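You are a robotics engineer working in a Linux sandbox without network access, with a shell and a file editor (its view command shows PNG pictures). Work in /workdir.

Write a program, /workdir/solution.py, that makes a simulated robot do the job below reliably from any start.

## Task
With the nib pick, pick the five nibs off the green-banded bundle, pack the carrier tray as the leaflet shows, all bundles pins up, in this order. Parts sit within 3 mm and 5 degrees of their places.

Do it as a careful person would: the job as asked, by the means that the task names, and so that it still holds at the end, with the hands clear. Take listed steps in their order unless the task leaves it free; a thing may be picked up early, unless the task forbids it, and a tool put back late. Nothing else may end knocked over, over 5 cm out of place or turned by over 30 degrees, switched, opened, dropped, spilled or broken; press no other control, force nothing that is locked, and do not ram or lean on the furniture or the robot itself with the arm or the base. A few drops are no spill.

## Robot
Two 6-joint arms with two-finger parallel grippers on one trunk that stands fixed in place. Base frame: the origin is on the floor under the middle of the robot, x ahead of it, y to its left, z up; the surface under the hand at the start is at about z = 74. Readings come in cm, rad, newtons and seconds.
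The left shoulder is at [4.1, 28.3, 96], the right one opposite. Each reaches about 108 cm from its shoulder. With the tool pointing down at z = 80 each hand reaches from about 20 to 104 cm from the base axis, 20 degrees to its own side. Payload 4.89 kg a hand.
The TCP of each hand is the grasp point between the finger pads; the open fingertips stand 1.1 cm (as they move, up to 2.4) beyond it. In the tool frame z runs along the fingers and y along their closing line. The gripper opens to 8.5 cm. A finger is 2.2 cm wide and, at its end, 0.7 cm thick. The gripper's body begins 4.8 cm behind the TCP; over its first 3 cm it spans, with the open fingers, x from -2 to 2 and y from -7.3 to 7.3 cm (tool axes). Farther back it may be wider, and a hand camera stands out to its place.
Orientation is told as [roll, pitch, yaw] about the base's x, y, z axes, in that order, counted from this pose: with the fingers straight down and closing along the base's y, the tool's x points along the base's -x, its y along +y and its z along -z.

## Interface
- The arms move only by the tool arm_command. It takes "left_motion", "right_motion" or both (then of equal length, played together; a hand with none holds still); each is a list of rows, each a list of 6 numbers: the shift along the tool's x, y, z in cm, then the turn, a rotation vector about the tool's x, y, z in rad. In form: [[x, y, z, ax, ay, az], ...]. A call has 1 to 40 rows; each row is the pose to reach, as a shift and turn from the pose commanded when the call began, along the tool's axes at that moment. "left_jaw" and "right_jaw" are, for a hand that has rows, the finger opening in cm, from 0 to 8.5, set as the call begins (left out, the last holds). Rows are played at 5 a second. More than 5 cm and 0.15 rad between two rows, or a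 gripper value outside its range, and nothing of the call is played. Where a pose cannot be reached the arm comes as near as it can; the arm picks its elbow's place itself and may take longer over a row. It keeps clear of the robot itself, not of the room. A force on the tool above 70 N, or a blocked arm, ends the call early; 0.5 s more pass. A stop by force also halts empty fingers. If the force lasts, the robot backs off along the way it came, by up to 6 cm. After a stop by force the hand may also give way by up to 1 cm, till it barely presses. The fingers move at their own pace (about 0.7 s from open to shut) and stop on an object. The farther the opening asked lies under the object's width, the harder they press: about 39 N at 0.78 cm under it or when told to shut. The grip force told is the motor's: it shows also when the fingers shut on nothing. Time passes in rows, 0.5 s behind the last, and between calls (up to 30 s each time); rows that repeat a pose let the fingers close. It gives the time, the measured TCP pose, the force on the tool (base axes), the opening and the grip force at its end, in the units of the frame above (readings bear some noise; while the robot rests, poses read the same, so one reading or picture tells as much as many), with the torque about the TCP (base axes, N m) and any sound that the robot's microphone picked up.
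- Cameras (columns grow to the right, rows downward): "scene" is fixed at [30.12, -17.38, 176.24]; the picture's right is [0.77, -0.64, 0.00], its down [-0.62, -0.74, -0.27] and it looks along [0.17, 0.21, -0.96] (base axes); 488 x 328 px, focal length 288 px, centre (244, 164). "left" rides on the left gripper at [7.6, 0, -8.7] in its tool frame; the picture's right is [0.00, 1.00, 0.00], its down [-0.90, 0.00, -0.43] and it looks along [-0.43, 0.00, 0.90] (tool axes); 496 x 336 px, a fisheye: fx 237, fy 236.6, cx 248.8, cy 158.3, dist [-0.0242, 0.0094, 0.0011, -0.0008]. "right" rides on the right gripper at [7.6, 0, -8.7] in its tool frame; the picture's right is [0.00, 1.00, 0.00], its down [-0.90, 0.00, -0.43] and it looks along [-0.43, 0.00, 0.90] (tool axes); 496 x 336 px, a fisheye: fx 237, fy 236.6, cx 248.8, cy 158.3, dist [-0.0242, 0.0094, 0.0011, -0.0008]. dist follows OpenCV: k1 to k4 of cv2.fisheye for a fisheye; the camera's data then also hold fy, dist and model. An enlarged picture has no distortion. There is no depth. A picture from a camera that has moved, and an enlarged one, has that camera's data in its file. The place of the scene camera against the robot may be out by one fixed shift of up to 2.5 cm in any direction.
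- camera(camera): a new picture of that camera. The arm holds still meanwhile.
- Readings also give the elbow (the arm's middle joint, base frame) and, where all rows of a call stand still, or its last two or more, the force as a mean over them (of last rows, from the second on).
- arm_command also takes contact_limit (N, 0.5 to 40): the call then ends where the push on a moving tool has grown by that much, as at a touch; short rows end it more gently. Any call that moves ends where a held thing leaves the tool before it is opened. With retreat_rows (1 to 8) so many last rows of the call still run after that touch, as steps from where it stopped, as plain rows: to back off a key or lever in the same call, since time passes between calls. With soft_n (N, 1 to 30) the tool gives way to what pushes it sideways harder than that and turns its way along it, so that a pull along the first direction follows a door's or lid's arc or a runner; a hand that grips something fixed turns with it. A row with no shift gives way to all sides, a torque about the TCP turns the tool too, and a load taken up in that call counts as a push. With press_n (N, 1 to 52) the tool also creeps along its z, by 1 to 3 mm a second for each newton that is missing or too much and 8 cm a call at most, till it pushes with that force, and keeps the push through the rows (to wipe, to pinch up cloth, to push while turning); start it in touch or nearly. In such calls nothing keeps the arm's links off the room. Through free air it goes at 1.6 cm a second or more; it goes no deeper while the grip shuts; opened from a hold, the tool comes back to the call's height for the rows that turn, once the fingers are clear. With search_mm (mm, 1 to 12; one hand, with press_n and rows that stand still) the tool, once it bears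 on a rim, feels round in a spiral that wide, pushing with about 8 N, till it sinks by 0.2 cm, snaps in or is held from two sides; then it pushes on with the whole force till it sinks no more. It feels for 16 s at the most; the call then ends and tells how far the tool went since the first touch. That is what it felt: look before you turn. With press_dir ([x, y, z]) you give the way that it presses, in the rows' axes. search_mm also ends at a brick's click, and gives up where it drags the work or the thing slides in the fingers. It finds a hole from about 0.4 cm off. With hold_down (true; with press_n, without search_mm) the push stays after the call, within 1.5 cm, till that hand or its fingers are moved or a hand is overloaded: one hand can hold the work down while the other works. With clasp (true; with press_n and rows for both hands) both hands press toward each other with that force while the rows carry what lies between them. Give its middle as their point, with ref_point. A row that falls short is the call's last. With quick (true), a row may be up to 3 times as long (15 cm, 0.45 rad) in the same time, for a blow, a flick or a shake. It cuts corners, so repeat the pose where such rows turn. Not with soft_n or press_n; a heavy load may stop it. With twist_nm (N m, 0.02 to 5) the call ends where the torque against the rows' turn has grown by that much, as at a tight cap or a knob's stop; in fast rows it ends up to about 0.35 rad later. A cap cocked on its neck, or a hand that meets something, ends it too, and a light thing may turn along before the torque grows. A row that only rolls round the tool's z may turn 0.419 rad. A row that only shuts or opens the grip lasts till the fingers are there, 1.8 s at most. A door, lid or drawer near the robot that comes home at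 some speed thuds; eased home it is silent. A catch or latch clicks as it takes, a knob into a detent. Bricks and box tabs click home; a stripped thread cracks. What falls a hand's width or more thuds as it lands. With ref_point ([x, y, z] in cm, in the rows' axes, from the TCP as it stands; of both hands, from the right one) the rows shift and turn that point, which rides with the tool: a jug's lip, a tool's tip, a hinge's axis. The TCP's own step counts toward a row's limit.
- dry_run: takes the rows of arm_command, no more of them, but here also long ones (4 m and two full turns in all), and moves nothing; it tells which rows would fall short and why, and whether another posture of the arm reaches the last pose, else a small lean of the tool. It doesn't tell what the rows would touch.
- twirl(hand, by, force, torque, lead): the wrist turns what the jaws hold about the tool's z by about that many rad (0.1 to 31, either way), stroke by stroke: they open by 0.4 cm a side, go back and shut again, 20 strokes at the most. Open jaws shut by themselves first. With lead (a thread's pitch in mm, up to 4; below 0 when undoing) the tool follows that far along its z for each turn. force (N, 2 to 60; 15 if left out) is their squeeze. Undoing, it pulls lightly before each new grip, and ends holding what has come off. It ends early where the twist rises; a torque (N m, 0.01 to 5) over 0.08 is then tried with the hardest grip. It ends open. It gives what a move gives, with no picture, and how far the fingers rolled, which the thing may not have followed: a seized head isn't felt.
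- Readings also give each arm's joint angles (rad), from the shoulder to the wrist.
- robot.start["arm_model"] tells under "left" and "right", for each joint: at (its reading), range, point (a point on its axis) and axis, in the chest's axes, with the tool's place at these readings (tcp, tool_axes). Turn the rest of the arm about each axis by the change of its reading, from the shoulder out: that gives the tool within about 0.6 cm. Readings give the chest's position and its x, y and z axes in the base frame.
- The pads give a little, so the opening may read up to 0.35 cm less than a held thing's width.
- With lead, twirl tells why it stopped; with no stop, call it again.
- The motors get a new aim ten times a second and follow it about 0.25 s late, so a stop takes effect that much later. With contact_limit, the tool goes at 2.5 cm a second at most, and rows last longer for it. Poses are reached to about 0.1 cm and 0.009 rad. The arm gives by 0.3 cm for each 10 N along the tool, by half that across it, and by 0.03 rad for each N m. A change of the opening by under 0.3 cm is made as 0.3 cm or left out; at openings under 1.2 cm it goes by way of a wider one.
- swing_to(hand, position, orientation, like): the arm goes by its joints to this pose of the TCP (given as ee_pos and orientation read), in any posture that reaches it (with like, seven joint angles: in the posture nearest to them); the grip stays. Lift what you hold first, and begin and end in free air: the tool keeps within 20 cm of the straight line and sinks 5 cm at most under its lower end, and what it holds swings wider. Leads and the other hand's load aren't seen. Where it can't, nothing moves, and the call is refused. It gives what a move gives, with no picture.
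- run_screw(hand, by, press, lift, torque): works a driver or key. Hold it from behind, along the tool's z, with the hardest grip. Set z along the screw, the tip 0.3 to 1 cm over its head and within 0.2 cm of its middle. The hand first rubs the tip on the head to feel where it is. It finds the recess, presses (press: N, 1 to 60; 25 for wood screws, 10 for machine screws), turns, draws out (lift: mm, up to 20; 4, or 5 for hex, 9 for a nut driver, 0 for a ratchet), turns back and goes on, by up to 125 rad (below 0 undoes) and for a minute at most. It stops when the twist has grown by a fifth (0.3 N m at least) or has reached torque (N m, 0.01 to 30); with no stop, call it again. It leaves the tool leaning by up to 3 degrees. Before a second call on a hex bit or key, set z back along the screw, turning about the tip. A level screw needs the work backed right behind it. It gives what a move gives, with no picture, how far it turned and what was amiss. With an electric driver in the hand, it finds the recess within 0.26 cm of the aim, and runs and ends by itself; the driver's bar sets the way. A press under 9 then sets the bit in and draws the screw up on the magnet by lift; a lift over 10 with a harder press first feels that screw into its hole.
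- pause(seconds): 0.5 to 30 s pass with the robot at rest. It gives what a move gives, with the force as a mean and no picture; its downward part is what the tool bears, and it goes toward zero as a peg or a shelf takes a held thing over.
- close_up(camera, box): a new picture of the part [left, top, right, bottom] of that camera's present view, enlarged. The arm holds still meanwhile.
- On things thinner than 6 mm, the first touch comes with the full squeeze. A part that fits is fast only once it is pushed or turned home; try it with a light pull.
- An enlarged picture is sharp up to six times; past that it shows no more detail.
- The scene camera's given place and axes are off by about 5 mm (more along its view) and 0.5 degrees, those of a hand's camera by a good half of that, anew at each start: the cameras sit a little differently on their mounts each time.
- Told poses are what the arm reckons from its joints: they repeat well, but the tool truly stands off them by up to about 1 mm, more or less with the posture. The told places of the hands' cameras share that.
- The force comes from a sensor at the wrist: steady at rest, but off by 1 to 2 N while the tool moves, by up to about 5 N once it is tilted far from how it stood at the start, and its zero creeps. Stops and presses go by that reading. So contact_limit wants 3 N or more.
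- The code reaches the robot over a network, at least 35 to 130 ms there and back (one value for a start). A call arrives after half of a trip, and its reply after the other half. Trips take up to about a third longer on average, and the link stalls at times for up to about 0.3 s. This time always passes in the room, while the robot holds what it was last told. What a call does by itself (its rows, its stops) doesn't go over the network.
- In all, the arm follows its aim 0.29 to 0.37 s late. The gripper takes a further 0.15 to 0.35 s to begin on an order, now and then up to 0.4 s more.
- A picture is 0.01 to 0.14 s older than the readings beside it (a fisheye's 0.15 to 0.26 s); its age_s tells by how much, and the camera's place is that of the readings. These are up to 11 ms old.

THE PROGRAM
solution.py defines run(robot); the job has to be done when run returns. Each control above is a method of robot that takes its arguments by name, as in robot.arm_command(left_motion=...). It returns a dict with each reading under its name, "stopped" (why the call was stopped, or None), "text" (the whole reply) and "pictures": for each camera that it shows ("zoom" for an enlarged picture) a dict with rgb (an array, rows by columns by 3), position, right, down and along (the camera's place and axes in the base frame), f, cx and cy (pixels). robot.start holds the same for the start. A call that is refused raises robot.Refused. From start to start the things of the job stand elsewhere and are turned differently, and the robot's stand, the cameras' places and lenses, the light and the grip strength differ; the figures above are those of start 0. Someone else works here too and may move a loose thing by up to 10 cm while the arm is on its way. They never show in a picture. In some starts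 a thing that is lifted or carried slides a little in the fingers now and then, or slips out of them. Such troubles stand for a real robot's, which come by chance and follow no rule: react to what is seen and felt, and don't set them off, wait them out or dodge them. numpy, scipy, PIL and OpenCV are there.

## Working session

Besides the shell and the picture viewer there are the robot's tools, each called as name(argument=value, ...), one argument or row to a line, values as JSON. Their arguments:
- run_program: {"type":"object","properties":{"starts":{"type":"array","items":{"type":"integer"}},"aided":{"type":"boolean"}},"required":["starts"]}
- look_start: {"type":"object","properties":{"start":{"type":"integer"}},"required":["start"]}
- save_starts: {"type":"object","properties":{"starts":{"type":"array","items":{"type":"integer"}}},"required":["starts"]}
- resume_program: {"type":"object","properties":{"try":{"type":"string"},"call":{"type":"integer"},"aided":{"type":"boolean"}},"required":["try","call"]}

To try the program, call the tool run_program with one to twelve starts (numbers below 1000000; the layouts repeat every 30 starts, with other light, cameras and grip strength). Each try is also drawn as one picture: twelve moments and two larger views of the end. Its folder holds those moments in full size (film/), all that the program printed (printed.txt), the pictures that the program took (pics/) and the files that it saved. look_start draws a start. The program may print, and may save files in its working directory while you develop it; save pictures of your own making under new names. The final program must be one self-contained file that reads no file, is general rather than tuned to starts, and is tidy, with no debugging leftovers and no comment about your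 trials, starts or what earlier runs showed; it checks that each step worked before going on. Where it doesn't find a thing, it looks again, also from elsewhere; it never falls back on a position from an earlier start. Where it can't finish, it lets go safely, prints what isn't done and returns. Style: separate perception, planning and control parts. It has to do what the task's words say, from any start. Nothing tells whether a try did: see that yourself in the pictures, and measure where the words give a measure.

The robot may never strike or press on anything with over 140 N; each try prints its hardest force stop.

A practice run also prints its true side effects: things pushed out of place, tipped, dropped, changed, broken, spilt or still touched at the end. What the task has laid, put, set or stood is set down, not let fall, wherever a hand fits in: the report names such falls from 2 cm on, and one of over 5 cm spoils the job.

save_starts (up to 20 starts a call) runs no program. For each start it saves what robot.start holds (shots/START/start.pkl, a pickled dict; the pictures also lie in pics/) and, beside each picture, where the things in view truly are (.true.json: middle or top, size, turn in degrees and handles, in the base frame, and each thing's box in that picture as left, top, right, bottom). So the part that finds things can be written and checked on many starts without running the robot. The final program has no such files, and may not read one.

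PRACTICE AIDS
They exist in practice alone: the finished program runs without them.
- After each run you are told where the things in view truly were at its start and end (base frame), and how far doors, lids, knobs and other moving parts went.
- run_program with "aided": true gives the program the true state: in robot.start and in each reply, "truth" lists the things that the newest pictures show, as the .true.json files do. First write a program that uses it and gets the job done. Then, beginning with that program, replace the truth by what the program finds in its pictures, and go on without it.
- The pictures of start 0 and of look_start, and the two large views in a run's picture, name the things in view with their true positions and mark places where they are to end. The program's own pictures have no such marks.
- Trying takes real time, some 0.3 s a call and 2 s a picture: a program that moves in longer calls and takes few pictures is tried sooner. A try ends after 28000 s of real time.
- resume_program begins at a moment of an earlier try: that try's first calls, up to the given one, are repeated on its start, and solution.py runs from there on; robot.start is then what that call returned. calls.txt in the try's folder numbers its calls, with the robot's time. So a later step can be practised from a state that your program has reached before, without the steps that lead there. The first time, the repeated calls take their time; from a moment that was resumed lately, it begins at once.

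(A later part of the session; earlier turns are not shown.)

```bash
cd /workdir && cat src/j_room.py src/i_fallen.py; cat tmp/deval2.py; diff src_bak_028/g_divider.py src/g_divider.py | head -120
```

```text
# ------------------------------------------------ planning: the bench's things

class Block:
    """A box whose edges along z are rounded; with `wall`, only its sides of that thickness."""

    def __init__(self, pose, half, radius=0.0, wall=None):
        self.pose, self.half, self.radius, self.wall = pose, np.array(half, float), radius, wall

    def distances(self, points):
        beyond = np.abs(self.pose.local(points)) - self.half
        flat, high = beyond[..., :2] + self.radius, beyond[..., 2]
        side = np.linalg.norm(np.maximum(flat, 0), axis=-1) + np.minimum(flat.max(axis=-1), 0) - self.radius
        if self.wall:
            side = np.maximum(side, -side - self.wall)
        return np.hypot(np.maximum(side, 0), np.maximum(high, 0)) + np.minimum(np.maximum(side, high), 0)

    def solid(self):
        x, y, z = self.half
        if not self.radius:
            return self.pose(box(x, y, -z, z))
        return self.pose(np.vstack([rounded(x, y, self.radius, level) for level in (-z, z)]))


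def slab(half_x, half_y, low, high, x=0.0, y=0.0, radius=0.0, wall=None):
    return Block(Pose([x, y, (low + high) / 2]), (half_x, half_y, (high - low) / 2), radius, wall)


SHAPES = {
    "bundle": [slab(2.1, 2.1, 0, RIM, radius=2.1), slab(1.3, 1.3, RIM, PINS, radius=1.3)],
    "divider": [slab(DIVIDER_HALF, DIVIDER_THICK / 2, -DIVIDER_HEIGHT / 2, DIVIDER_HEIGHT / 2)],
    "pick": [slab(NEEDLE, 0.6, -PICK_RADIUS, PICK_RADIUS)],
    "rest": [slab(3.9, 1.4, 0, 0.4, x=-0.55)] + [slab(0.4, 1.35, 0, 1.9, x=x) for x in (-3.3, 2.2)],
    "hood": [slab(HOOD_HALF, HOOD_HALF, 0, HOOD_ROOF), slab(1.3, 1.3, HOOD_ROOF, KNOB_TOP, radius=1.3)],
    "tray": [slab(7.95, 7.95, 0, TRAY_RIM, wall=0.6), slab(8.4, 8.4, 0, TRAY_LEDGE, wall=0.6), slab(7.5, 7.5, 0, TRAY_FLOOR)],
    "rack": [slab(6.0, 5.8, 0, RACK_FLOOR), slab(1.2, 8.1, 0, 0.7)] + [slab(6.0, 0.9, 0, 1.6, y=y) for y in (-4.9, 4.9)],
    "bin": [slab(*BIN_HALF, 0, high, radius=2.9, wall=wall) for high, wall in ((BIN_RIM, 0.9), (1.5, 1.4), (0.8, 1.9))],
}
SHAPES["green bundle"] = SHAPES["bundle"]
MARGIN = 0.05
FLOORS = {"bin": (BIN_HALF, BIN_FLOOR), "tray": (8.0, TRAY_FLOOR), "rack": ((6.0, 5.8), RACK_FLOOR)}


class Thing:
    """Something on the bench or in a hand, as it was last seen."""

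    def __init__(self, kind, pose, askew=False):
        self.kind, self.pose, self.shape = kind, pose, SHAPES[kind]
        self.seat = None  # its pose in the tray, once it is packed
        self.home = None  # where the hand that holds it took it from, if it can go back there
        self.margin = MARGIN  # the room that the fingers need round it
        self.askew = askew  # whether it leans on something or lies on top of it
        self.balked = False  # whether it met something when it was last to be set down
        self.lost = False

    def missing(self, reason):
        """Notes that the thing has to be found again, and gives the trouble to raise."""
        self.lost, self.seat = True, None
        return Trouble(reason)

    @property
    def middle(self):
        return self.pose([0, 0, BAND]) if self.kind in BUNDLES else self.pose.p

    def is_like(self, other, distance, angle):
        """Whether two things lie about alike, end for end or not."""
        axis = {"pick": 0, "divider": 1}.get(self.kind, 2)
        return np.linalg.norm(self.middle - other.middle) < distance and abs(self.pose.R[:, axis] @ other.pose.R[:, axis]) > np.cos(angle)

    def blocks(self):
        return [Block(self.pose @ part.pose, part.half, part.radius, part.wall) for part in self.shape]

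    def solids(self):
        return [block.solid() for block in self.blocks()]

    def cloud(self):
        """Points all over the thing, in its own frame."""
        return np.vstack([filled(block.solid(), 1.0) for block in self.shape])


def filled(solid, spacing):
    """Points about `spacing` apart on the lines between the corners of a convex solid."""
    corners = solid[np.unique(np.round(solid / spacing * 2), axis=0, return_index=True)[1]] if len(solid) > 16 else solid
    lines = [np.linspace(a, b, 2 + int(np.linalg.norm(a - b) / spacing)) for a, b in itertools.combinations(corners, 2)]
    points = np.vstack([corners] + lines)
    return np.vstack([corners, points[np.unique(np.round(points / spacing), axis=0, return_index=True)[1]]])


@functools.lru_cache(maxsize=None)
def gripper_cloud(gap):
    """Points all over the gripper, its camera and the wrist, in the tool frame."""
    profile = lambda corners, half: np.array([[x, y, z] for x, z in corners for y in (-half, half)])
    rear = [profile([(9, -8.3), (10, -10.5), (7.7, -11.6), (6.5, -9.3), (3, -10), (3, -12)], 1.3),
            box(1.3, 1.3, -12, -8.3, x=-4.3), np.vstack([ring(3.9, -9.5, 8), ring(5.0, -24, 8)])]
    solids = gripper_solids(gap)
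    return np.vstack([filled(solid, 0.45) for solid in solids[:2]] + [filled(solid, 1.2) for solid in solids[2:] + rear])


class Bench:
    """What is known of the table and the things on it."""

    BACKDROP_LEAN = np.radians(25)

    def __init__(self):
        self.things = []
        self.backdrop = (np.zeros(1), np.full(1, 500.0))
        self.front = 0.0
        self.avoided = []  # places at which something unseen was in the way

    def all(self, *kinds):
        return [thing for thing in self.things if thing.kind in kinds]

    def one(self, kind):
        return next(iter(self.all(kind)), None)

    def loose(self, *kinds):
        return [thing for thing in self.all(*kinds) if not thing.seat]

    def packed(self):
        return [thing for thing in self.things if thing.seat]

    def add(self, kind, pose):
        self.things.append(Thing(kind, pose))
        return self.things[-1]

    def update(self, thing, pose):
        """Notes a thing's new pose; the tray takes along what is packed in it."""
        if thing.kind == "tray":
            quarters = round(wrap(thing.pose.yaw - pose.yaw) / (np.pi / 2))
            pose = pose @ Pose(R=about_z(quarters * np.pi / 2))
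            for packed in self.packed():
                packed.pose = pose @ thing.pose.inverse() @ packed.pose
        thing.pose = pose

    def floor(self, point):
        """The height of what a thing at this place rests on."""
        for thing in self.all(*FLOORS):
            half, floor = FLOORS[thing.kind]
            if np.all(np.abs(thing.pose.local([point[0], point[1], TABLE])[:2]) < half):
                return TABLE + floor
        return TABLE

    def in_container(self, points):
        """Which points lie over a bin or the tray."""
        return np.any([np.all(np.abs(thing.pose.local(points)[..., :2]) < (BIN_HALF if thing.kind == "bin" else 8.4), axis=-1)
                       for thing in self.all("bin", "tray") if not thing.lost], axis=0)

    def middle_line(self):
        return np.mean([thing.pose.p[1] for thing in self.all("bin")])

    def is_new(self, seen):
        """Whether a thing that was seen lies on the bench and is none of those whose place is known."""
        known = [thing for thing in self.all(*(BUNDLES if seen.kind in BUNDLES else [seen.kind])) if not thing.lost]
        twins = [thing for thing in known if thing.is_like(seen, 2.0, 0.45 if seen.kind == "divider" else np.pi)]
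        return not twins and self.before_backdrop(seen.middle) > 0 and seen.middle[0] > self.front - 3

    def register(self, seen, count):
        """Takes note of a thing that was seen: as a lost one, or as one more of `count` in all."""
        lost = [thing for thing in self.all(seen.kind) if thing.lost]
        if lost and self.is_new(seen):
            thing = min(lost, key=lambda thing: apart(thing.middle, seen.middle))
            self.update(thing, seen.pose)
            thing.lost, thing.askew = False, seen.askew
            thing.seat = None if seen.askew else seat_under(self.one("tray").pose, thing)
        elif len(self.all(seen.kind)) < count and self.is_new(seen):
            self.things.append(seen)

    def add_fixtures(self):
        """The pick's rest and the dividers' rack, which lie under what they carry."""
        pick, poses = self.one("pick").pose, [thing.pose for thing in self.all("divider") if not lying(thing.pose)]
        self.add("rest", pick.shifted(-UP * PICK_REST))
        in_row = lambda a, b: (abs(a.local(b.p)[0]) < 2.0 and abs(wrap(a.local(b.p)[1], RACK_PITCH)) < 0.35
                               and abs(wrap(a.yaw - b.yaw, np.pi)) < 0.035)
        if poses:
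            row = max(([b for b in poses if in_row(a, b)] for a in poses), key=lambda row: (len(row), max(b.p[0] for b in row)))
            last = max(row, key=lambda pose: pose.p[0])
            yaw = wrap(last.yaw + np.pi / 2, np.pi)
            middle = last([np.median([last.local(pose.p)[0] for pose in row]), 0, 0]) - heading(yaw) * 1.5 * RACK_PITCH
            self.add("rack", Pose([*middle[:2], TABLE], about_z(yaw)))

    def top(self):
        """The height that nothing on the bench rises above."""
        high = [thing for thing in self.things if thing.askew or thing.kind == "hood" and thing.seat]
        return max([TABLE + TRAY_FLOOR + PINS] + [np.vstack(thing.solids())[:, 2].max() for thing in high])

    def before_backdrop(self, points):
        foot = np.interp(points[..., 1], *self.backdrop)
        return (foot - points[..., 0]) * np.cos(self.BACKDROP_LEAN) + (points[..., 2] - TABLE) * np.sin(self.BACKDROP_LEAN)

    def distances(self, points, without=()):
        """How far each point is from the things and the backdrop, up to 3 cm."""
        nearest = np.minimum(self.before_backdrop(points), 3.0)
        low = points[..., 2] < self.top() + 3
        if low.any():
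            some = points[low]
            centre, span = (some.max(axis=0) + some.min(axis=0)) / 2, np.linalg.norm(np.ptp(some, axis=0)) / 2
            for block in [block for thing in self.things if thing not in without and not thing.lost for block in thing.blocks()]:
                if np.linalg.norm(block.pose.p - centre) < span + np.linalg.norm(block.half) + 3:
                    nearest[low] = np.minimum(nearest[low], block.distances(some))
        return nearest

    def clearance(self, tool, gap, without=()):
        """How far the gripper stays from the things and the table."""
        points = tool(gripper_cloud(round(gap, 1)))
        return min(self.distances(points, without).min(), points[:, 2].min() - TABLE)


# -------------------------------------------------- perception: fallen things
# A fallen thing may lean on others, so its pose is searched in all freedoms, in views from several sides.
# The search starts at marks that show from all sides, and is scored by probes: pairs of points of which
# the first should be brighter in some channel by about `full`, or, where that is negative, about as bright.
# A thing that is round about its x or z axis has its probes given with the other of the two toward the camera.

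Probe = collections.namedtuple("Probe", "channel first second full")
Search = collections.namedtuple("Search", "marked marks attitudes probes round_axis edges")


def log_grey(rgb):
    return np.log(greyness(rgb) + 10)


def tint(rgb):
    return np.clip(warmth(rgb), -5, 35)


def blurred(image, sigma):
    return cv2.GaussianBlur(np.float32(image), (0, 0), sigma)


def attitudes(order, *angles):
    """All rotations that combine the given Euler angles in degrees."""
    return Rotation.from_euler(order, list(itertools.product(*angles)), degrees=True).as_matrix()


def facing(rotations, axis, toward):
    """Rotations spun about their own x or z axis till the other of the two is nearest to a direction."""
    own = rotations[..., axis]
    side = np.cross(own, toward) * (axis - 1)
    side /= np.linalg.norm(side, axis=-1, keepdims=True)
    return np.stack([own, side, np.cross(side, own) * (axis - 1)][::1 - axis], axis=-1)


def probe(channel, points, step, full):
    """Compares the points with those one step on."""
    return Probe(channel, np.array(points, float), np.add(points, step), full)


def lattice(xs, ys, zs):
    return np.array(list(itertools.product(xs, ys, zs)), float)


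def bundle_search(green):
    waist = np.array([heading(a) * 2.08 + UP * BAND for a in np.linspace(-1.2, 1.2, 9)])
    probes = [probe(vividness, waist, UP * side * 0.6, 15) for side in (-1, 1)]
    probes += [probe(log_grey, lattice([0], [side * 1.7], (0.5, 1.3, 2.1, 3.8, 4.6, 5.3)), [0, side * 0.7, 0], 0.3) for side in (-1, 1)]
    return Search(lambda rgb, scale: 3 * blurred(band_pixels(rgb, green), 0.15 * scale), [[2.08, 0, BAND]],
                  attitudes("ZYZ", range(0, 360, 12), range(6, 90, 12), range(90, 271, 30)), probes, 2,
                  lambda view, pose, reach: [body_edges(view, pose, reach, 0.4), band_edges(view, pose, reach, 1.1)])


def hood_search():
    blue = lambda rgb: np.clip(blueness(rgb), 0, 0.5)
    edge = lattice([HOOD_HALF - 0.25], np.linspace(-7.6, 7.6, 10), [HOOD_ROOF])
    probes = [probe(blue_excess, ring(0.7, 5.4, 8), ring(1.5, 0, 8), 60)]
    probes += [probe(log_grey, edge @ about_z(angle).T, heading(angle) * 0.5, 0.04) for angle in np.arange(4) * np.pi / 2]
    return Search(lambda rgb, scale: 5 * (blurred(blue(rgb), 0.6 * scale) - blurred(blue(rgb), 2.0 * scale)), [UP * 5.4],
                  attitudes("ZYX", range(0, 90, 4), range(-36, 37, 6), range(-36, 37, 6)), probes, None,
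                  lambda view, pose, reach: [hood_edges(view, pose, reach), knob_edges(view, pose, reach)])


def pick_search():
    shaft, along = lattice(np.linspace(-4.3, 3.7, 9), [0], [0]), heading(0)
    probes = [probe(tint, shaft, [0, side * 1.0, 0], 12) for side in (-1, 1)]
    probes += [probe(log_grey, [along * -4.3], along * -1.5, 0.7), probe(log_grey, [along * 5.0], along * -10.8, 1.0),
               probe(tint, [along * 3.6], along * 1.1, 12), probe(tint, shaft[:-1], along, -12)]
    return Search(lambda rgb, scale: (blurred(tint(rgb), 0.25 * scale) - blurred(tint(rgb), scale)) / 6, shaft[::2],
                  attitudes("ZYX", range(0, 360, 5), range(-40, 41, 8), [0]), probes, 0, pick_edges)


def divider_search():
    def slots(rgb, scale):
        """Narrow dark lines, above all those in an even surface."""
        disc = lambda width: cv2.getStructuringElement(cv2.MORPH_ELLIPSE, (int(width * scale) | 1,) * 2)
        closed = cv2.morphologyEx(log_grey(rgb), cv2.MORPH_CLOSE, disc(0.9))
        even = np.exp(-cv2.morphologyEx(closed, cv2.MORPH_GRADIENT, disc(1.4)) / 0.1)
        return 16 * blurred(np.minimum(closed - log_grey(rgb), 0.5) * (0.3 + even), 0.25 * scale)

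    beside = lattice([x + side for x in (-SLOT, SLOT) for side in (-0.6, 0.6)], [0], (0.4, 1.0, 1.5))
    along, ends = (-6.8, -5.3, -3.8, -1.2, 0, 1.2, 3.8, 5.3, 6.8), lattice((-7.3, 7.3), [0], (-1.2, 0, 1.2))
    probes = [probe(log_grey, beside, (np.sign(beside) * SLOT - beside) * [1, 0, 0], 0.2), probe(log_grey, ends, np.sign(ends) * [0.6, 0, 0], 0.2),
              probe(log_grey, lattice(np.arange(-6.8, 6, 1.7), [0], [-1.0]), [1.7, 0, 0], -0.15),
              probe(log_grey, lattice(along, [0], [-1.3]), UP * 2.6, -0.15)]
    probes += [probe(log_grey, lattice(along, [0], [side * 1.6]), UP * side * 0.6, 0.2) for side in (-1, 1)]
    return Search(slots, [[SLOT, 0, 1.0]], attitudes("ZYX", range(0, 360, 4), range(-30, 31, 6), range(0, 360, 20)), probes, None,
                  lambda view, pose, reach: [Edges(view, pose, *outline(view, pose, [PLATE]), greyness(view.rgb), reach, 6, share=0.9)])


SEARCHES = {"bundle": lambda: bundle_search(False), "green bundle": lambda: bundle_search(True),
            "hood": hood_search, "pick": pick_search, "divider": divider_search}


def sightings(views, marked, centre, half, count=40):
    """The points over the bench at which at least three views show a mark, the clearest first."""
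    grid = np.moveaxis(np.mgrid[-half:half:0.25, -half:half:0.25, 0.1:14:0.25], 0, -1) + [*centre[:2], TABLE]
    shown = []
    for view in views:
        pixels = view.project(grid)
        shown.append(view.sample(pixels, marked(view.rgb, view.scale(centre))) * view.shows(pixels))
    shown = np.sort(shown, axis=0)
    score = np.tanh(shown).mean(axis=0) * (shown[-3] > 0.3)
    peaks = (score == ndimage.maximum_filter(score, 9)) & (score > 0)
    return grid[peaks][np.argsort(-score[peaks])[:count]]


class Scorer:
    """Tells how well poses of a thing explain some views, which are blurred by about `blur` cm."""

    def __init__(self, views, search, centre, blur):
        self.views, self.search = views, search
        self.images = [{probe.channel: blurred(probe.channel(view.rgb), blur * view.scale(centre)) for probe in search.probes} for view in views]

    def __call__(self, origins, rotations, depth=None):
        probes = self.search.probes[:depth]
        sums, seen = np.zeros((2, len(probes), len(origins)))
        for view, images in zip(self.views, self.images):
            axis = self.search.round_axis
            axes = (rotations if axis is None else facing(rotations, axis, view.eye.p - origins)).transpose(0, 2, 1)
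            for index, (channel, first, second, full) in enumerate(probes):
                first, second = (view.project(points @ axes + origins[:, None]) for points in (first, second))
                step, shown = np.tanh((view.sample(first, images[channel]) - view.sample(second, images[channel])) / full), view.shows(first)
                sums[index] += np.mean(shown * (step if full > 0 else 1 - 2 * np.abs(step)), axis=1)
                seen[index] += shown.mean(axis=1)
        shares = sums / np.maximum(seen, 0.7 * len(self.views))
        return 0.7 * shares.mean(axis=0) + 0.3 * shares.min(axis=0)

    def climb(self, origins, rotations, step, random, tries=24):
        """Moves each pose to the best of some random ones about `step` cm from it; gives the poses and their scores."""
        points = np.vstack([probe.first for probe in self.search.probes])
        middle, count = points.mean(axis=0), len(origins)
        reach = np.sqrt(np.sum(points.var(axis=0)) - points.var(axis=0) + 0.5)
        twists = random.normal(size=(count, tries, 6)) * (random.random((count, tries, 6)) < 0.6) * step
        twists[:, 0] = 0
        turned = rotations[:, None] @ turn((twists[..., 3:] / reach).reshape(-1, 3)).reshape(count, tries, 3, 3)
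        shifted = (origins + rotations @ middle)[:, None] + twists[..., :3] - turned @ middle
        scores = self(shifted.reshape(-1, 3), turned.reshape(-1, 3, 3)).reshape(count, tries)
        best = np.arange(count), scores.argmax(axis=1)
        return shifted[best], turned[best], scores[best]


def best_near(point, coarse, fine):
    """The best pose that has one of its marks at about a point, with its score."""
    search, random = coarse.search, np.random.default_rng(0)
    rotations = np.repeat(search.attitudes, len(search.marks), axis=0)
    origins = point - (search.attitudes @ np.transpose(search.marks)).transpose(0, 2, 1).reshape(-1, 3)
    likely = np.argsort(-coarse(origins, rotations, 1))[:1500]
    origins, rotations = origins[likely], rotations[likely]
    scores = coarse(origins, rotations)
    for count, step in ((96, 0.5), (64, 0.4), (32, 0.3), (16, 0.3), (8, 0.2), (6, 0.2), (4, 0.12), (1, 0.1)):
        kept = np.argsort(-scores)[:count]
        origins, rotations, scores = (coarse if step > 0.25 else fine).climb(origins[kept], rotations[kept], step, random, 24 + 200 // count)
    return Pose(origins[0], rotations[0]), scores[0]


def fallen(kind, views, centre, half):
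    """Poses, in any attitude, of the things of a kind that lie within about `half` cm of a point; the clearest first."""
    search, found = SEARCHES[kind](), []
    coarse, fine = (Scorer(views, search, centre, blur) for blur in (0.25, 0.08))
    measure = lambda pose, reach: [edges for view in views for edges in search.edges(view, pose, reach)]
    for point in sightings(views, search.marked, centre, half):
        pose, score = best_near(point, coarse, fine)
        if score < 0.5:
            continue
        pose, share = fit_pose(pose, measure, free(0.3, 0.3, 0.3, 0.08, 0.08, 0.08), np.array([0.6, 0.4, 0.25, 0.2]) * views[0].scale(pose.p), 1.3)
        if kind in BUNDLES:
            pose = max((pose, flipped(pose)), key=lambda end: sum(cap_likeness(view, end) or 0 for view in views))
        if search.round_axis is not None:
            pose.R = facing(pose.R, search.round_axis, UP)
        log("fallen", kind, pose.p, np.degrees(np.arccos(pose.R[2, 2])).round(), round(score, 2), round(share, 2))
        found.append((score + share, pose))
    return [pose for merit, pose in sorted(found, key=lambda hit: -hit[0]) if merit > 1.3]
import sys; sys.path.insert(0,'tmp')
import lib; from lib import *
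sets=pickle.load(open('tmp/dsets.pkl','rb')); C={**pickle.load(open('tmp/dcache0.pkl','rb')),**pickle.load(open('tmp/dcache1.pkl','rb'))}
VV=pickle.load(open('tmp/dviews.pkl','rb'))
def eyes(n):
    v=View.__new__(View); v.__dict__.update(VV[n]); v.eye=Pose(*v.eye); return v
stat=collections.Counter(); errs=[]; M=[]
lib.log=lambda *a:M.append(a[1])
for i,(names,p,T) in enumerate(sets):
    V=[eyes(n) for n in names]; M.clear()
    lib.crests=lambda v,c,hf,h:[Crest(v,Pose(cp,cR),sc*sh,np.mean(nd)) for cp,cR,sc,sh,nd,bl in C[i][V.index(v),h] if sc>.125 and sh>.5 and nd and bl<.15]
    used=set(); msg=[]
    for c,m in zip(standing_dividers(V,p,12,(0.2,2.0,4.3)),M):
        mid=c.p; t=min(T,key=lambda t:np.linalg.norm(mid-t['centre'])); e=mid-t['centre']; st=min(t['tilt'],180-t['tilt'])<12
        if np.linalg.norm(e)<0.8 and st:
            used.add(id(t)); stat['ok']+=1; errs.append(np.r_[about_z(c.yaw).T@e,m])
            if abs(e[2])>.45: msg.append(f'Z {e.round(2)} {t["centre"]}')
            if upright(c)!=(t['tilt']<90): stat['wayup']+=1; msg.append(f'WAYUP t{t["tilt"]} z{t["centre"][2]}')
        else: stat['false']+=1; msg.append(f'FALSE {mid.round(1)} m{m:.2f} e{e.round(1)} t{t["tilt"]}')
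    for t in T:
        if id(t) not in used and min(t['tilt'],180-t['tilt'])<12 and apart(t['centre'],p)<10: stat['miss']+=1; msg.append(f'MISS {t["centre"]} t{t["tilt"]}')
    if msg: print(i,names[0][5:-4],*msg)
errs=np.array(errs); print(dict(stat),errs.mean(0),errs.std(0),np.abs(errs).max(0),np.percentile(errs[:,3],[0,2,10,50]))
93,94c93,97
< def standing_dividers(view, centre, half, height=RACK_FLOOR / 2):
<     """Dividers that stand on edge at about a height over the table."""
---
> Crest = collections.namedtuple("Crest", "view pose weight notch")
> 
> 
> def crests(view, centre, half, height):
>     """What looks, in one view, like the upper edges of dividers that stand at about a height over the table."""
97,100c100,102
<     yaws, dividers = np.radians(np.arange(0, 180, 1.5)), []
<     for crest, _ in top.best_places([crest_scores(top, level, yaw) for yaw in yaws], yaws, 0.125, 0.6, 14):
<         close = view.eye.p[2] < crest.p[2] + 22
<         crest, share = fit_crest(view, crest, free(x=0.3, y=0.3, z=0.3 * close, yaw=0.03))
---
>     yaws = np.radians(np.arange(0, 180, 1.5))
>     for crest, score in top.best_places([crest_scores(top, level, yaw) for yaw in yaws], yaws, 0.125, 0.6, 14):
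>         crest, share = fit_crest(view, crest, free(x=0.3, y=0.3, yaw=0.03))
102d103
<         twin = any(np.all(np.abs(other.local(crest.p)[:2]) < (12, 1.6)) for other in dividers)
104,107c105,107
<         if share > 0.65 and depths and not twin and np.median(blueness(colours)) < 0.15 and abs(crest.p[2] - top.z) < 0.9:
<             way_up = np.eye(3) if np.mean(depths) > 0.12 else HALF_TURN
<             dividers.append(crest @ Pose(-UP * DIVIDER_HEIGHT / 2, way_up))
<     return dividers
---
>         if share > 0.5 and depths and np.median(blueness(colours)) < 0.15:
>             yield Crest(view, crest, score * share, np.mean(depths))
> 
108a109,111
> def sight_line(crest, heights):
>     """Where a crest would be at other heights."""
>     return np.array([crest.view.at_height(crest.view.project(crest.pose.p), z) for z in heights])
110,114c113,137
< def perched_dividers(views, centre, half):
<     """Dividers that stand on the tray's rim or on other dividers, where two views agree on that."""
<     seen = [standing_dividers(view, centre, half, TRAY_RIM - 0.05) for view in views]
<     return [one for ones, others in itertools.combinations(seen, 2) for one in ones
<             if any(np.linalg.norm(one.p - other.p) < 0.6 for other in others)]
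---
> 
> def agreement(crest, sightings):
>     """How well the views' crests back one of them, at the height that suits them best, and the divider that they show."""
>     heights, standing = crest.pose.p[2] + np.arange(-1.3, 1.31, 0.1), TABLE + RACK_FLOOR / 2 + DIVIDER_HEIGHT
>     misses = lambda other: (sight_line(other, heights) - sight_line(crest, heights)) @ crest.pose.R / [0.9, 0.25, 1]
>     alike = lambda other: abs(wrap(other.pose.yaw - crest.pose.yaw, np.pi)) < 0.04 and np.linalg.norm(other.pose.p - crest.pose.p) < 3.5
>     backing = lambda other: other.weight * np.exp(-np.sum(misses(other) ** 2, axis=1))
>     backers = [max(filter(alike, seen), key=lambda other: backing(other).max()) for seen in sightings if any(map(alike, seen))]
>     votes = np.array([backing(other) for other in backers]).T
>     height, weights = max(zip(heights, votes), key=lambda pair: pair[1].sum())
>     height = standing if -1.15 < height - standing < 0.85 else height
>     middle = np.average([sight_line(other, [height])[0] for other in backers], axis=0, weights=weights) - UP * DIVIDER_HEIGHT / 2
>     slots_up = np.average([other.notch for other in backers], weights=weights) > 0.12
>     return weights.sum() * (height >= standing), Pose(middle, crest.pose.R @ (np.eye(3) if slots_up else HALF_TURN))
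> 
> 
> def standing_dividers(views, centre, half, heights):
>     """Dividers on edge, at about one of some heights over the table, on which two or more views agree; the clearest first."""
>     sightings, dividers = [[crest for height in heights for crest in crests(view, centre, half, height)] for view in views], []
>     for votes, pose in sorted((agreement(crest, sightings) for seen in sightings for crest in seen), key=lambda found: -found[0]):
>         twin = any(np.all(np.abs(other.local(pose.p)[:2]) < (12, 1.6)) and abs(wrap(other.yaw - pose.yaw, np.pi)) < 0.5 for other in dividers)
>         if votes > 0.27 and not twin:
>             log("divider votes", round(votes, 2), pose.p)
>             dividers.append(pose)
>     return dividers
```

```bash
cd /workdir && cat src/p_job.py
```

```text
# --------------------------------------------------- control: taking and putting

class Handler:
    """Takes things, carries them, and puts them down or into the tray."""

    def __init__(self, hands, bench, scout):
        self.hands, self.bench, self.scout = hands, bench, scout
        self.arms = {name: hand.arm for name, hand in hands.items()}

    def grasps_for(self, thing):
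        if thing.kind in BUNDLES:
            level = functools.partial(top_grasps, self.bench.one("tray")) if upright(thing.pose) else leaning_grasps
            return askew_bundle_grasps if thing.askew else level
        if thing.kind == "divider":
            level = edge_grasps if is_flat(thing) else functools.partial(divider_grasps, self.bench)
            return askew_divider_grasps if thing.askew else level
        return knob_grasps if thing.kind == "hood" else stowing_grasps

    def can_take(self, hand, thing, grasps=None):
        return bool(workable_grasps(hand.arm, self.bench, thing, grasps or self.grasps_for(thing)))

    def taker(self, thing, grasps=None):
        """The hand to take a thing with, or None where neither can."""
        first = self.scout.hand_for(thing.middle)
        return next((hand for hand in (first, first.partner) if self.can_take(hand, thing, grasps)), None)

    def approach(self, hand, thing, grasps):
        """Brings the open fingers before a thing and looks closely at it; gives the grasp."""
        for _ in range(3):
            options = workable_grasps(hand.arm, self.bench, thing, grasps)
            if not options:
                thing.margin = MARGIN
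                raise thing.missing(f"the {hand.name} hand has no way to grasp the {thing.kind}")
            planned, opening = options[0]
            log("take", thing.kind, thing.middle, planned.p, planned.R[:, 2], opening)
            hand.travel(hand.arm.within(backed(planned, STAND_OFF)), jaw=opening)
            if not thing.askew:
                self.scout.check(hand, thing)
            tool = nearest_grasp(grasps(thing.pose), planned)
            if tool and pose_distance(tool, planned) < 0.8:
                hand.move(hand.arm.within(backed(tool, STAND_OFF - 0.5)), rest=0)
                return tool
        raise thing.missing(f"the {thing.kind} does not stay put")

    def take(self, thing, hand=None, grasps=None):
        """Grips a thing and lifts it; gives the hand that holds it. A thing that is hemmed in is only drawn free."""
        hand = hand or self.taker(thing, grasps)
        if hand is None and thing.kind != "hood" and (thing.askew or lying(thing.pose) or thing.kind == "pick"):
            self.rake(thing)
            raise Trouble(f"the {thing.kind} had to be drawn free")
        hand = hand or self.scout.hand_for(thing.middle)
        tool, flat = self.approach(hand, thing, grasps or self.grasps_for(thing)), is_flat(thing)
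        if (hand.lower(tool, 4) if flat else hand.creep(tool, 7)) > 0.6:
            thing.margin = np.clip(self.bench.clearance(tool, hand.gap, [thing]), thing.margin, 0.4) + 0.2
            hand.move(hand.arm.within(backed(tool, STAND_OFF)), step=2.0, touching=True)
            raise thing.missing(f"the fingers met something on their way to the {thing.kind}")
        if flat:
            hand.move(hand.pose.shifted(UP * 0.14), touching=True)
        home = thing.pose
        hand.grip(thing)
        if apart(home.p, self.bench.one("tray").pose.p) > 9 and not thing.askew:
            thing.home = home
        thing.margin = MARGIN
        if flat:
            hand.shift(way_out(self.bench, thing) + UP * 0.1, step=0.2, rest=0, touching=True)
        hand.move(hand.aim.shifted(UP * (0.4 if thing.kind == "tray" else 2.5)), step=0.8, rest=0, touching=True)
        return hand

    def fetch(self, thing, place):
        """Takes a thing with a hand that also reaches a place, passing it on by way of the table if need be."""
        hand = self.taker(thing)
        if hand and hand.arm.slack(place) < min(0, hand.partner.arm.slack(place)) - 1:
            hand = hand.partner
            if not self.can_take(hand, thing):
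                self.bring_near(thing)
        return self.take(thing, hand)

    def bring_near(self, thing):
        """Moves a thing to a free place that both hands reach."""
        hand = self.take(thing, grasps=shifting_grasps if thing.kind in BUNDLES and lying(thing.pose) else None)
        self.put_down(hand, near=[self.bench.front + 12, self.bench.middle_line(), TABLE])

    def set_down(self, hand, pose):
        """Sets the load down at a pose on the bench."""
        thing, tool = hand.load, pose @ hand.held.inverse()
        hand.travel(hand.arm.within(tool.shifted(UP * 3)))
        height = hand.lower(tool, 15 if hand.width == DIVIDER_THICK else 4)
        log("set down", thing.kind, pose.p, round(height, 2))
        thing.balked = height > 2.0 and not thing.balked
        if thing.balked:
            hand.shift(UP * 3, touching=True)
            self.bench.avoided.append(thing.middle)
            raise Trouble(f"something is in the way of setting the {thing.kind} down")
        if hand.width == DIVIDER_HEIGHT:
            hand.move(hand.pose.shifted(UP * 0.1), touching=True)
        hand.let_go()
        thing.pose = Pose([*thing.pose.p[:2], pose.p[2]], pose.R)
        thing.lost, thing.askew = thing.askew or height > 0.8, False

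    def put_down(self, hand, near=None):
        """Frees a hand: the pick goes on its rest, anything else where there is room."""
        thing = hand.load
        if thing.kind == "tray":
            hand.lower(hand.aim.shifted(UP * (TABLE - thing.pose.p[2])), 4)
            hand.let_go()
            return self.bench.update(thing, Pose([*thing.pose.p[:2], TABLE], about_z(thing.pose.yaw)))
        if thing.kind == "pick":
            pose = self.bench.one("rest").pose.shifted(UP * PICK_REST)
        else:
            tray, goal = self.bench.one("tray").pose, next(self.tray_goals([thing] + self.strays()), None)
            keep_off = [tray.blend(goal, share).p for share in (0.5, 1.0)] if goal else []
            pose = free_place(hand.arm, self.bench, thing, hand.held, np.array(near or thing.middle), keep_off) or thing.home
        if pose is None:
            raise Trouble(f"there is no room to put the {thing.kind} down")
        self.set_down(hand, pose)

    def straighten(self, thing):
        """Puts a thing that lies askew down level, to be found again."""
        hand = self.take(thing)
        self.put_down(self.pass_divider(hand) if self.can_pass(hand) else hand)

    def rake(self, thing):
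        """Draws a thing onto free table with a light push of the shut fingers, to be found again."""
        hand = self.scout.hand_for(thing.middle)
        stroke = raking_stroke(hand.arm, self.bench, thing)
        if stroke is None:
            thing.margin = MARGIN
            raise thing.missing(f"there is no way to draw the {thing.kind} free")
        tool, legs = stroke
        log("rake", tool.p, tool.R[:, 2], legs)
        hand.travel(hand.arm.within(tool.shifted(UP * 3)), jaw=0.0)
        hand.lower(tool, 4)
        for leg in legs:
            hand.shift(leg, step=0.3, press_n=4, press_dir=(-tool.R[2]).tolist(), touching=True)
        hand.move(hand.arm.within(hand.pose.shifted(UP * 4)), step=1.0, touching=True)
        thing.pose, thing.lost = thing.pose.shifted(sum(legs)), True

    def stand_up(self, thing):
        """Stands a lying bundle on its caps, or a flat divider on an edge."""
        if thing.kind in BUNDLES and not self.taker(thing):
            self.bring_near(thing)
        hand = self.take(thing)
        if thing.kind == "divider":
            if not self.can_pass(hand):
                self.put_down(hand)
                self.take(thing, hand)
            hand = self.pass_divider(hand)
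        self.put_down(hand)

    def can_pass(self, hand):
        """Whether a hand holds a divider by its edges, and not just by its very end."""
        along = hand.held.local(UP * fingertip(DIVIDER_HEIGHT))[0]
        return hand.load.kind == "divider" and hand.width == DIVIDER_HEIGHT and abs(along) < 7.45

    def pass_divider(self, giver):
        """Hands a divider that is held by its edges to the other hand, which takes it by its faces, the way up that is wanting."""
        thing, taker = giver.load, giver.partner
        slots_up = sum(upright(other.pose) for other in self.bench.all("divider") if other is not thing) < 2
        giving, taking = hand_over(self.arms, self.bench, giver.name, giver.held, slots_up)
        giver.travel(giving)
        taker.travel(backed(taking, 9), jaw=5.0)
        try:
            if taker.creep(taking, 7) > 0.6:
                raise Trouble("the fingers met something on their way to the divider")
            taker.grip(thing)
        except Trouble:
            taker.move(backed(taking, 9), step=2.0, touching=True)
            raise
        giver.let_go()
        giver.park()
        return taker

    def hover(self, hand, seat):
        """Brings the load over its seat, by what the hand's camera shows of both; gives the seat as it will be taken."""
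        thing, tray = hand.load, self.bench.one("tray")
        option = easiest_seat(hand.arm, self.bench, thing.kind, seat, hand.held)
        if option is None:
            raise Trouble(f"the {hand.name} hand cannot reach the place of the {thing.kind}")
        over = lambda: hand.arm.within(tray.pose @ option.shifted(UP * FITS[thing.kind].hover) @ hand.held.inverse())
        hand.travel(over())
        for _ in range(3):
            self.scout.check_load(hand)
            if thing.kind != "hood":
                self.scout.check(hand, tray)
            change = apart(hand.aim.p, over().p)
            hand.move(over(), step=1.0)
            if change < 0.5:
                break
        return option

    def seat(self, hand, seat):
        """Lowers the load into its seat in the tray, lets go, and looks how it sits."""
        thing, tray, fit = hand.load, self.bench.one("tray"), FITS[hand.load.kind]
        option = self.hover(hand, seat)
        tool = tray.pose @ option @ hand.held.inverse()
        height = hand.insert(tool, fit)
        log("lowered", thing.kind, round(height, 2))
        if height > fit.sunk:
            hand.move(hand.arm.within(tool.shifted(UP * max(fit.hover, height + 2))), step=1.0, touching=True)
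            raise Trouble(f"the {thing.kind} does not go into its place")
        hand.let_go(NARROW if thing.kind in BUNDLES else WIDE)
        thing.seat, thing.pose = option, tray.pose @ option
        if thing.kind == "hood":
            return self.press_home(hand, thing, tool.R)
        if thing.kind == "divider" and abs(height) > 0.25:
            self.press_home(hand, thing, tool.R)
        hand.move(hand.arm.within(hand.aim.shifted(UP * 3)), jaw=8.5)
        self.scout.check(hand, tray)
        self.scout.check(hand, thing)
        log("misfit", thing.kind, round(self.misfit(thing), 2))

    def press_home(self, hand, thing, axes):
        """Presses on a divider or the hood with shut fingers, and feels whether it is down."""
        top = thing.pose.p + UP * (KNOB_TOP if thing.kind == "hood" else DIVIDER_HEIGHT / 2)
        tool = Pose(top - axes @ [1.1 * np.sign(-axes[2, 0]) * (abs(axes[2, 0]) > 0.05), 0, fingertip(0.0)], axes)
        hand.move(hand.arm.within(tool.shifted(UP * 3)), jaw=0.0, rest=5)
        height = hand.lower(tool, 15)
        log("pressed", round(height, 2))
        hand.shift(UP * 5, step=2.0, touching=True)
        if abs(height + 0.1) > 0.45:
            raise thing.missing(f"the {thing.kind} does not sit at the height of its place")

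    def misfit(self, thing):
        return apart(thing.pose.p, self.bench.one("tray").pose(thing.seat.p))

    def tray_goals(self, without):
        """Where the tray may be slid to, if its places are not all in reach."""
        if tray_slack(self.arms, self.bench, self.bench.one("tray").pose) < -0.2:
            yield from tray_moves(self.arms, self.bench, without)

    def strays(self):
        return [thing for thing in self.bench.loose(*BUNDLES) if self.bench.floor(thing.middle) == TABLE]

    def bring_tray(self):
        """Slides the tray into reach if it is not, with any bundles that bar its way moved first."""
        bench, tray = self.bench, self.bench.one("tray")
        if not any(self.tray_goals([])) and any(self.tray_goals(self.strays())):
            for thing in self.strays():
                self.put_down(self.take(thing))
        for goal, hand in itertools.product(itertools.islice(self.tray_goals([]), 8), self.hands.values()):
            grasps = functools.partial(sliding_grasps, hand.arm, bench, goal)
            if workable_grasps(hand.arm, bench, tray, grasps):
                log("tray goal", goal.p, np.degrees(wrap(goal.yaw - tray.pose.yaw)))
                self.take(tray, hand, grasps)
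                hand.move(goal.shifted(UP * 0.4) @ hand.held.inverse(), step=1.0, contact_limit=12, touching=True)
                self.put_down(hand)
                return self.scout.confirm(self.scout.look(tray.pose.p, hand=hand), tray)


# ---------------------------------------------------------- control: the nibs

class NibPicker:
    """Works at the cap end of the green bundle, which the other hand holds still."""

    TRIES, PUSH, STROKE = 3, 3.5, 0.35

    def __init__(self, hand, scout):
        self.hand, self.scout = hand, scout

    def clear(self, cap):
        """Scrapes at the nibs till the pictures show none."""
        tries = np.zeros(len(NIBS), int)
        while True:
            cap, present = self.inspect(cap)
            if not len(present):
                return
            index = present[tries[present].argmin()]
            if tries[index] == self.TRIES:
                raise Trouble("a nib does not come off")
            self.scout.check_load(self.hand)
            self.scrape(cap(NIBS[index]), cap.R[:, 2], (-1) ** tries[index])
            tries[index] += 1

    def inspect(self, cap):
        """The cap's pose, and the numbers of the nibs that are still on it."""
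        views = []
        for side in (-1, 1):
            self.hand.move(needle_at(cap.p + CAP_NORMAL * 2 + [3 * side, 0, -1.5], self.hand.held), step=2.0)
            views.append(self.hand.zoom(cap.p, 6.5))
        cap = find_cap(views, cap, 1.0)
        if cap is None:
            raise Trouble("the cap of the green bundle does not show")
        reliefs = np.array([np.mean([nib_relief(view, nib) for view in views]) for nib in cap(NIBS)])
        log("cap", cap.p, "reliefs", reliefs)
        return cap, np.flatnonzero(reliefs > 2.5)

    def scrape(self, nib, normal, way):
        """Sets the needle firmly on the floor of the recess beside a nib, then draws it to and fro through the nib."""
        hand, across = self.hand, unit(np.cross(UP, normal)) * way
        frame = Pose(nib, np.column_stack([across, np.cross(normal, across), normal]))
        start, drift = np.array([-self.STROKE, 0.0]), np.zeros(2)
        at = lambda spot, out: needle_at(frame([*(spot - drift), out]), hand.held)
        hand.follow([at(start, 1.2), at(start, 0.4)], step=1.0, rest=4)
        resting = hand.partner.force
        for out in np.arange(0.15, -0.7, -0.08):
            hand.play([at(start, out)] * 3, touching=True)
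            push = (resting - hand.partner.force) @ normal
            if push > self.PUSH:
                break
            if push < 1.0:
                drift += 0.6 * (frame.local(hand.pose(hand.held([NEEDLE, 0, 0])))[:2] - start)
        log("floor at", round(out, 2), round(push, 1), drift, frame.local(hand.pose(hand.held([NEEDLE, 0, 0]))))
        strokes = np.array([[1, 0], [1, 0.07], [-1, 0.07], [-1, -0.07], [1, -0.07]]) * [self.STROKE, 1]
        hand.follow([at(spot, out) for spot in strokes], step=0.15, touching=True)
        hand.move(at(strokes[-1], 1.2), step=0.5, rest=0, touching=True)


# ----------------------------------------------------------- control: the job

class Job:
    """The steps of the task, each checked, and tried again where it failed."""

    ATTEMPTS = 10
    TOLERANCE = 0.24

    def __init__(self, robot):
        self.bench = Bench()
        self.hands = {name: Hand(robot, name, self.bench) for name in HANDS}
        for name, hand in self.hands.items():
            hand.partner = self.hands[OTHER[name]]
        self.scout = Scout(self.hands, self.bench)
        self.handler = Handler(self.hands, self.bench, self.scout)
        self.troubles = (Trouble, robot.Refused, ValueError)
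        self.nibs_off = False

    def steps(self):
        return [("look over the bench", self.scout.survey), ("pick the nibs off the green bundle", self.pick_nibs),
                ("fit the dividers", self.pack_dividers), ("put the green bundle in the middle", self.pack_green),
                ("pack the eight other bundles", self.pack_bundles), ("fit the hood", self.fit_hood),
                ("leave the pick on its rest", self.stow_pick)]

    def run(self):
        steps = self.steps()
        while steps and self.persist(*steps[0]):
            steps.pop(0)
        self.withdraw()
        print("Not done: " + "; ".join(name for name, _ in steps) if steps else "The job is done.")

    def persist(self, name, step):
        """Tries a step till it works; each new try begins with empty hands and everything found again."""
        log("STEP", name)
        failures, most = 0, len(self.bench.packed())
        while failures < self.ATTEMPTS:
            try:
                self.restore_order()
                step()
                return True
            except self.troubles as trouble:
                print(f"Could not yet {name}: {trouble}.")
                log_trace()
                failures = 1 if len(self.bench.packed()) > most else failures + 1
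                most = max(most, len(self.bench.packed()))
        return False

    def restore_order(self):
        """Frees the hands, finds what is lost, and puts down level what lies askew."""
        for hand in reversed(self.hands.values()):
            if hand.load:
                with contextlib.suppress(Trouble):
                    self.scout.find_lost()
            if hand.load:
                self.handler.put_down(hand)
        for _ in range(5):
            self.scout.find_lost()
            askew = [thing for thing in self.bench.things if thing.askew]
            if not askew:
                return
            self.handler.straighten(max(askew, key=lambda thing: thing.middle[2]))
        raise Trouble("something keeps lying askew")

    def withdraw(self):
        """Frees both hands, in the last resort by lowering the load where it is, and takes them away."""
        def lower_here(hand):
            hand.lower(hand.aim.shifted(UP * (TABLE - hand.aim.p[2])), 5)
            hand.let_go()

        for hand in sorted(reversed(self.hands.values()), key=lambda hand: not hand.load):
            for action in (self.handler.put_down, self.handler.put_down, lower_here, Hand.park):
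                with contextlib.suppress(*self.troubles):
                    if hand.load or action is Hand.park:
                        action(hand)

    def pick_nibs(self):
        left, right, handler = self.hands["left"], self.hands["right"], self.handler
        green, pick = self.bench.one("green bundle"), self.bench.one("pick")
        self.stow_pick()
        if self.nibs_off:
            return
        if not handler.can_take(left, green, leaning_grasps):
            handler.bring_near(green)
        handler.take(green, left, leaning_grasps)
        showing = showing_pose(self.bench, left.held) @ left.held.inverse()
        left.travel(showing.shifted([0, 14, 0]))
        handler.take(pick, right, working_grasp)
        cap = showing @ left.held @ Pose(R=HALF_TURN)
        right.travel(needle_at(cap([0, 0, 6]), right.held))
        try:
            left.move(showing, step=2.0)
            NibPicker(right, self.scout).clear(cap)
            self.nibs_off = True
        finally:
            right.shift(CAP_NORMAL * 4, touching=True)
            left.shift([0, 14, 0], touching=True)
        self.scout.check_load(right)
        handler.put_down(right)
        self.scout.check(right, pick)
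        handler.put_down(left)
        if not self.on_rest(pick):
            raise Trouble("the pick does not lie on its rest")

    def on_rest(self, pick):
        return pick.is_like(Thing("pick", self.bench.one("rest").pose.shifted(UP * PICK_REST)), 1.0, 0.15)

    def stow_pick(self):
        """Looks whether the pick lies on its rest, and puts it there if not."""
        pick = self.bench.one("pick")
        for _ in range(2):
            self.scout.confirm(self.scout.look(pick.pose.p, 22, hand=self.hands["right"]), pick)
            if self.on_rest(pick):
                return
            self.handler.put_down(self.handler.take(pick))
        raise Trouble("the pick does not lie on its rest")

    def free_places(self, kind, places):
        taken = [thing.seat.p for thing in self.bench.all(kind) if thing.seat]
        return [place for place in places if all(apart(place.p, other) > 1 for other in taken)]

    def pack_dividers(self):
        bench, handler, tray = self.bench, self.handler, self.bench.one("tray")
        for thing in filter(is_flat, bench.loose("divider")):
            handler.stand_up(thing)
        while seats := self.free_places("divider", DIVIDER_SEATS):
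            handler.bring_tray()
            place = tray.pose(seats[0].p)
            fitting = [thing for thing in bench.loose("divider") if upright(thing.pose) == upright(seats[0])]
            if not fitting:
                handler.rake(min(bench.loose("divider"), key=lambda thing: thing.pose.p[2]))
                raise Trouble("a divider stood the wrong way up")
            thing = min(fitting, key=lambda thing: (apart(thing.middle, place) > 2, thing.middle[0]))
            handler.seat(handler.fetch(thing, place), seats[0])

    def pack_bundle(self, thing, cell):
        handler = self.handler
        if not upright(thing.pose):
            handler.stand_up(thing)
        handler.seat(handler.fetch(thing, self.bench.one("tray").pose(cell.p)), cell)
        self.centre(thing)

    def centre(self, thing):
        """Sets a packed bundle into its cell anew while it stands off the middle."""
        for _ in range(2):
            if self.handler.misfit(thing) > self.TOLERANCE:
                cell = Pose(thing.seat.p)
                self.handler.seat(self.handler.fetch(thing, thing.middle), cell)

    def pack_green(self):
        for green in self.bench.loose("green bundle"):
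            self.handler.bring_tray()
            self.pack_bundle(green, Pose(MIDDLE_CELL))

    def pack_bundles(self):
        bench, handler, tray = self.bench, self.handler, self.bench.one("tray")
        self.pack_green()
        while loose := bench.loose("bundle"):
            handler.bring_tray()
            loose.sort(key=lambda thing: (thing.middle[1] < bench.middle_line(), not upright(thing.pose)))
            ways = [(thing, None) for thing in loose] + [(thing, shifting_grasps) for thing in loose if lying(thing.pose)]
            thing = next((thing for thing, grasps in ways if handler.taker(thing, grasps)), loose[0])
            hand = self.scout.hand_for(thing.middle)
            advantage = lambda cell: hand.arm.slack(tray.pose(cell.p)) - hand.partner.arm.slack(tray.pose(cell.p))
            self.pack_bundle(thing, max(self.free_places("bundle", map(Pose, CELLS)), key=advantage))

    def inspect_tray(self, hand):
        """Makes sure that all nine bundles stand in their cells."""
        tray, packed = self.bench.one("tray"), self.bench.all(*BUNDLES)
        self.scout.confirm(self.scout.look(tray.pose.p + UP * 3, 24, hand=hand), tray)
        view = hand.zoom(tray.pose.p + UP * CORE, 20)
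        for thing in packed:
            self.scout.confirm(view, thing)
        for thing in packed:
            self.centre(thing)

    def fit_hood(self):
        handler, tray = self.handler, self.bench.one("tray")
        for hood in self.bench.loose("hood"):
            self.pack_bundles()
            self.inspect_tray(handler.taker(hood) or self.scout.hand_for(tray.pose.p))
            handler.seat(handler.fetch(hood, tray.pose.p), HOOD_SEAT)


def run(robot):
    Job(robot).run()
```

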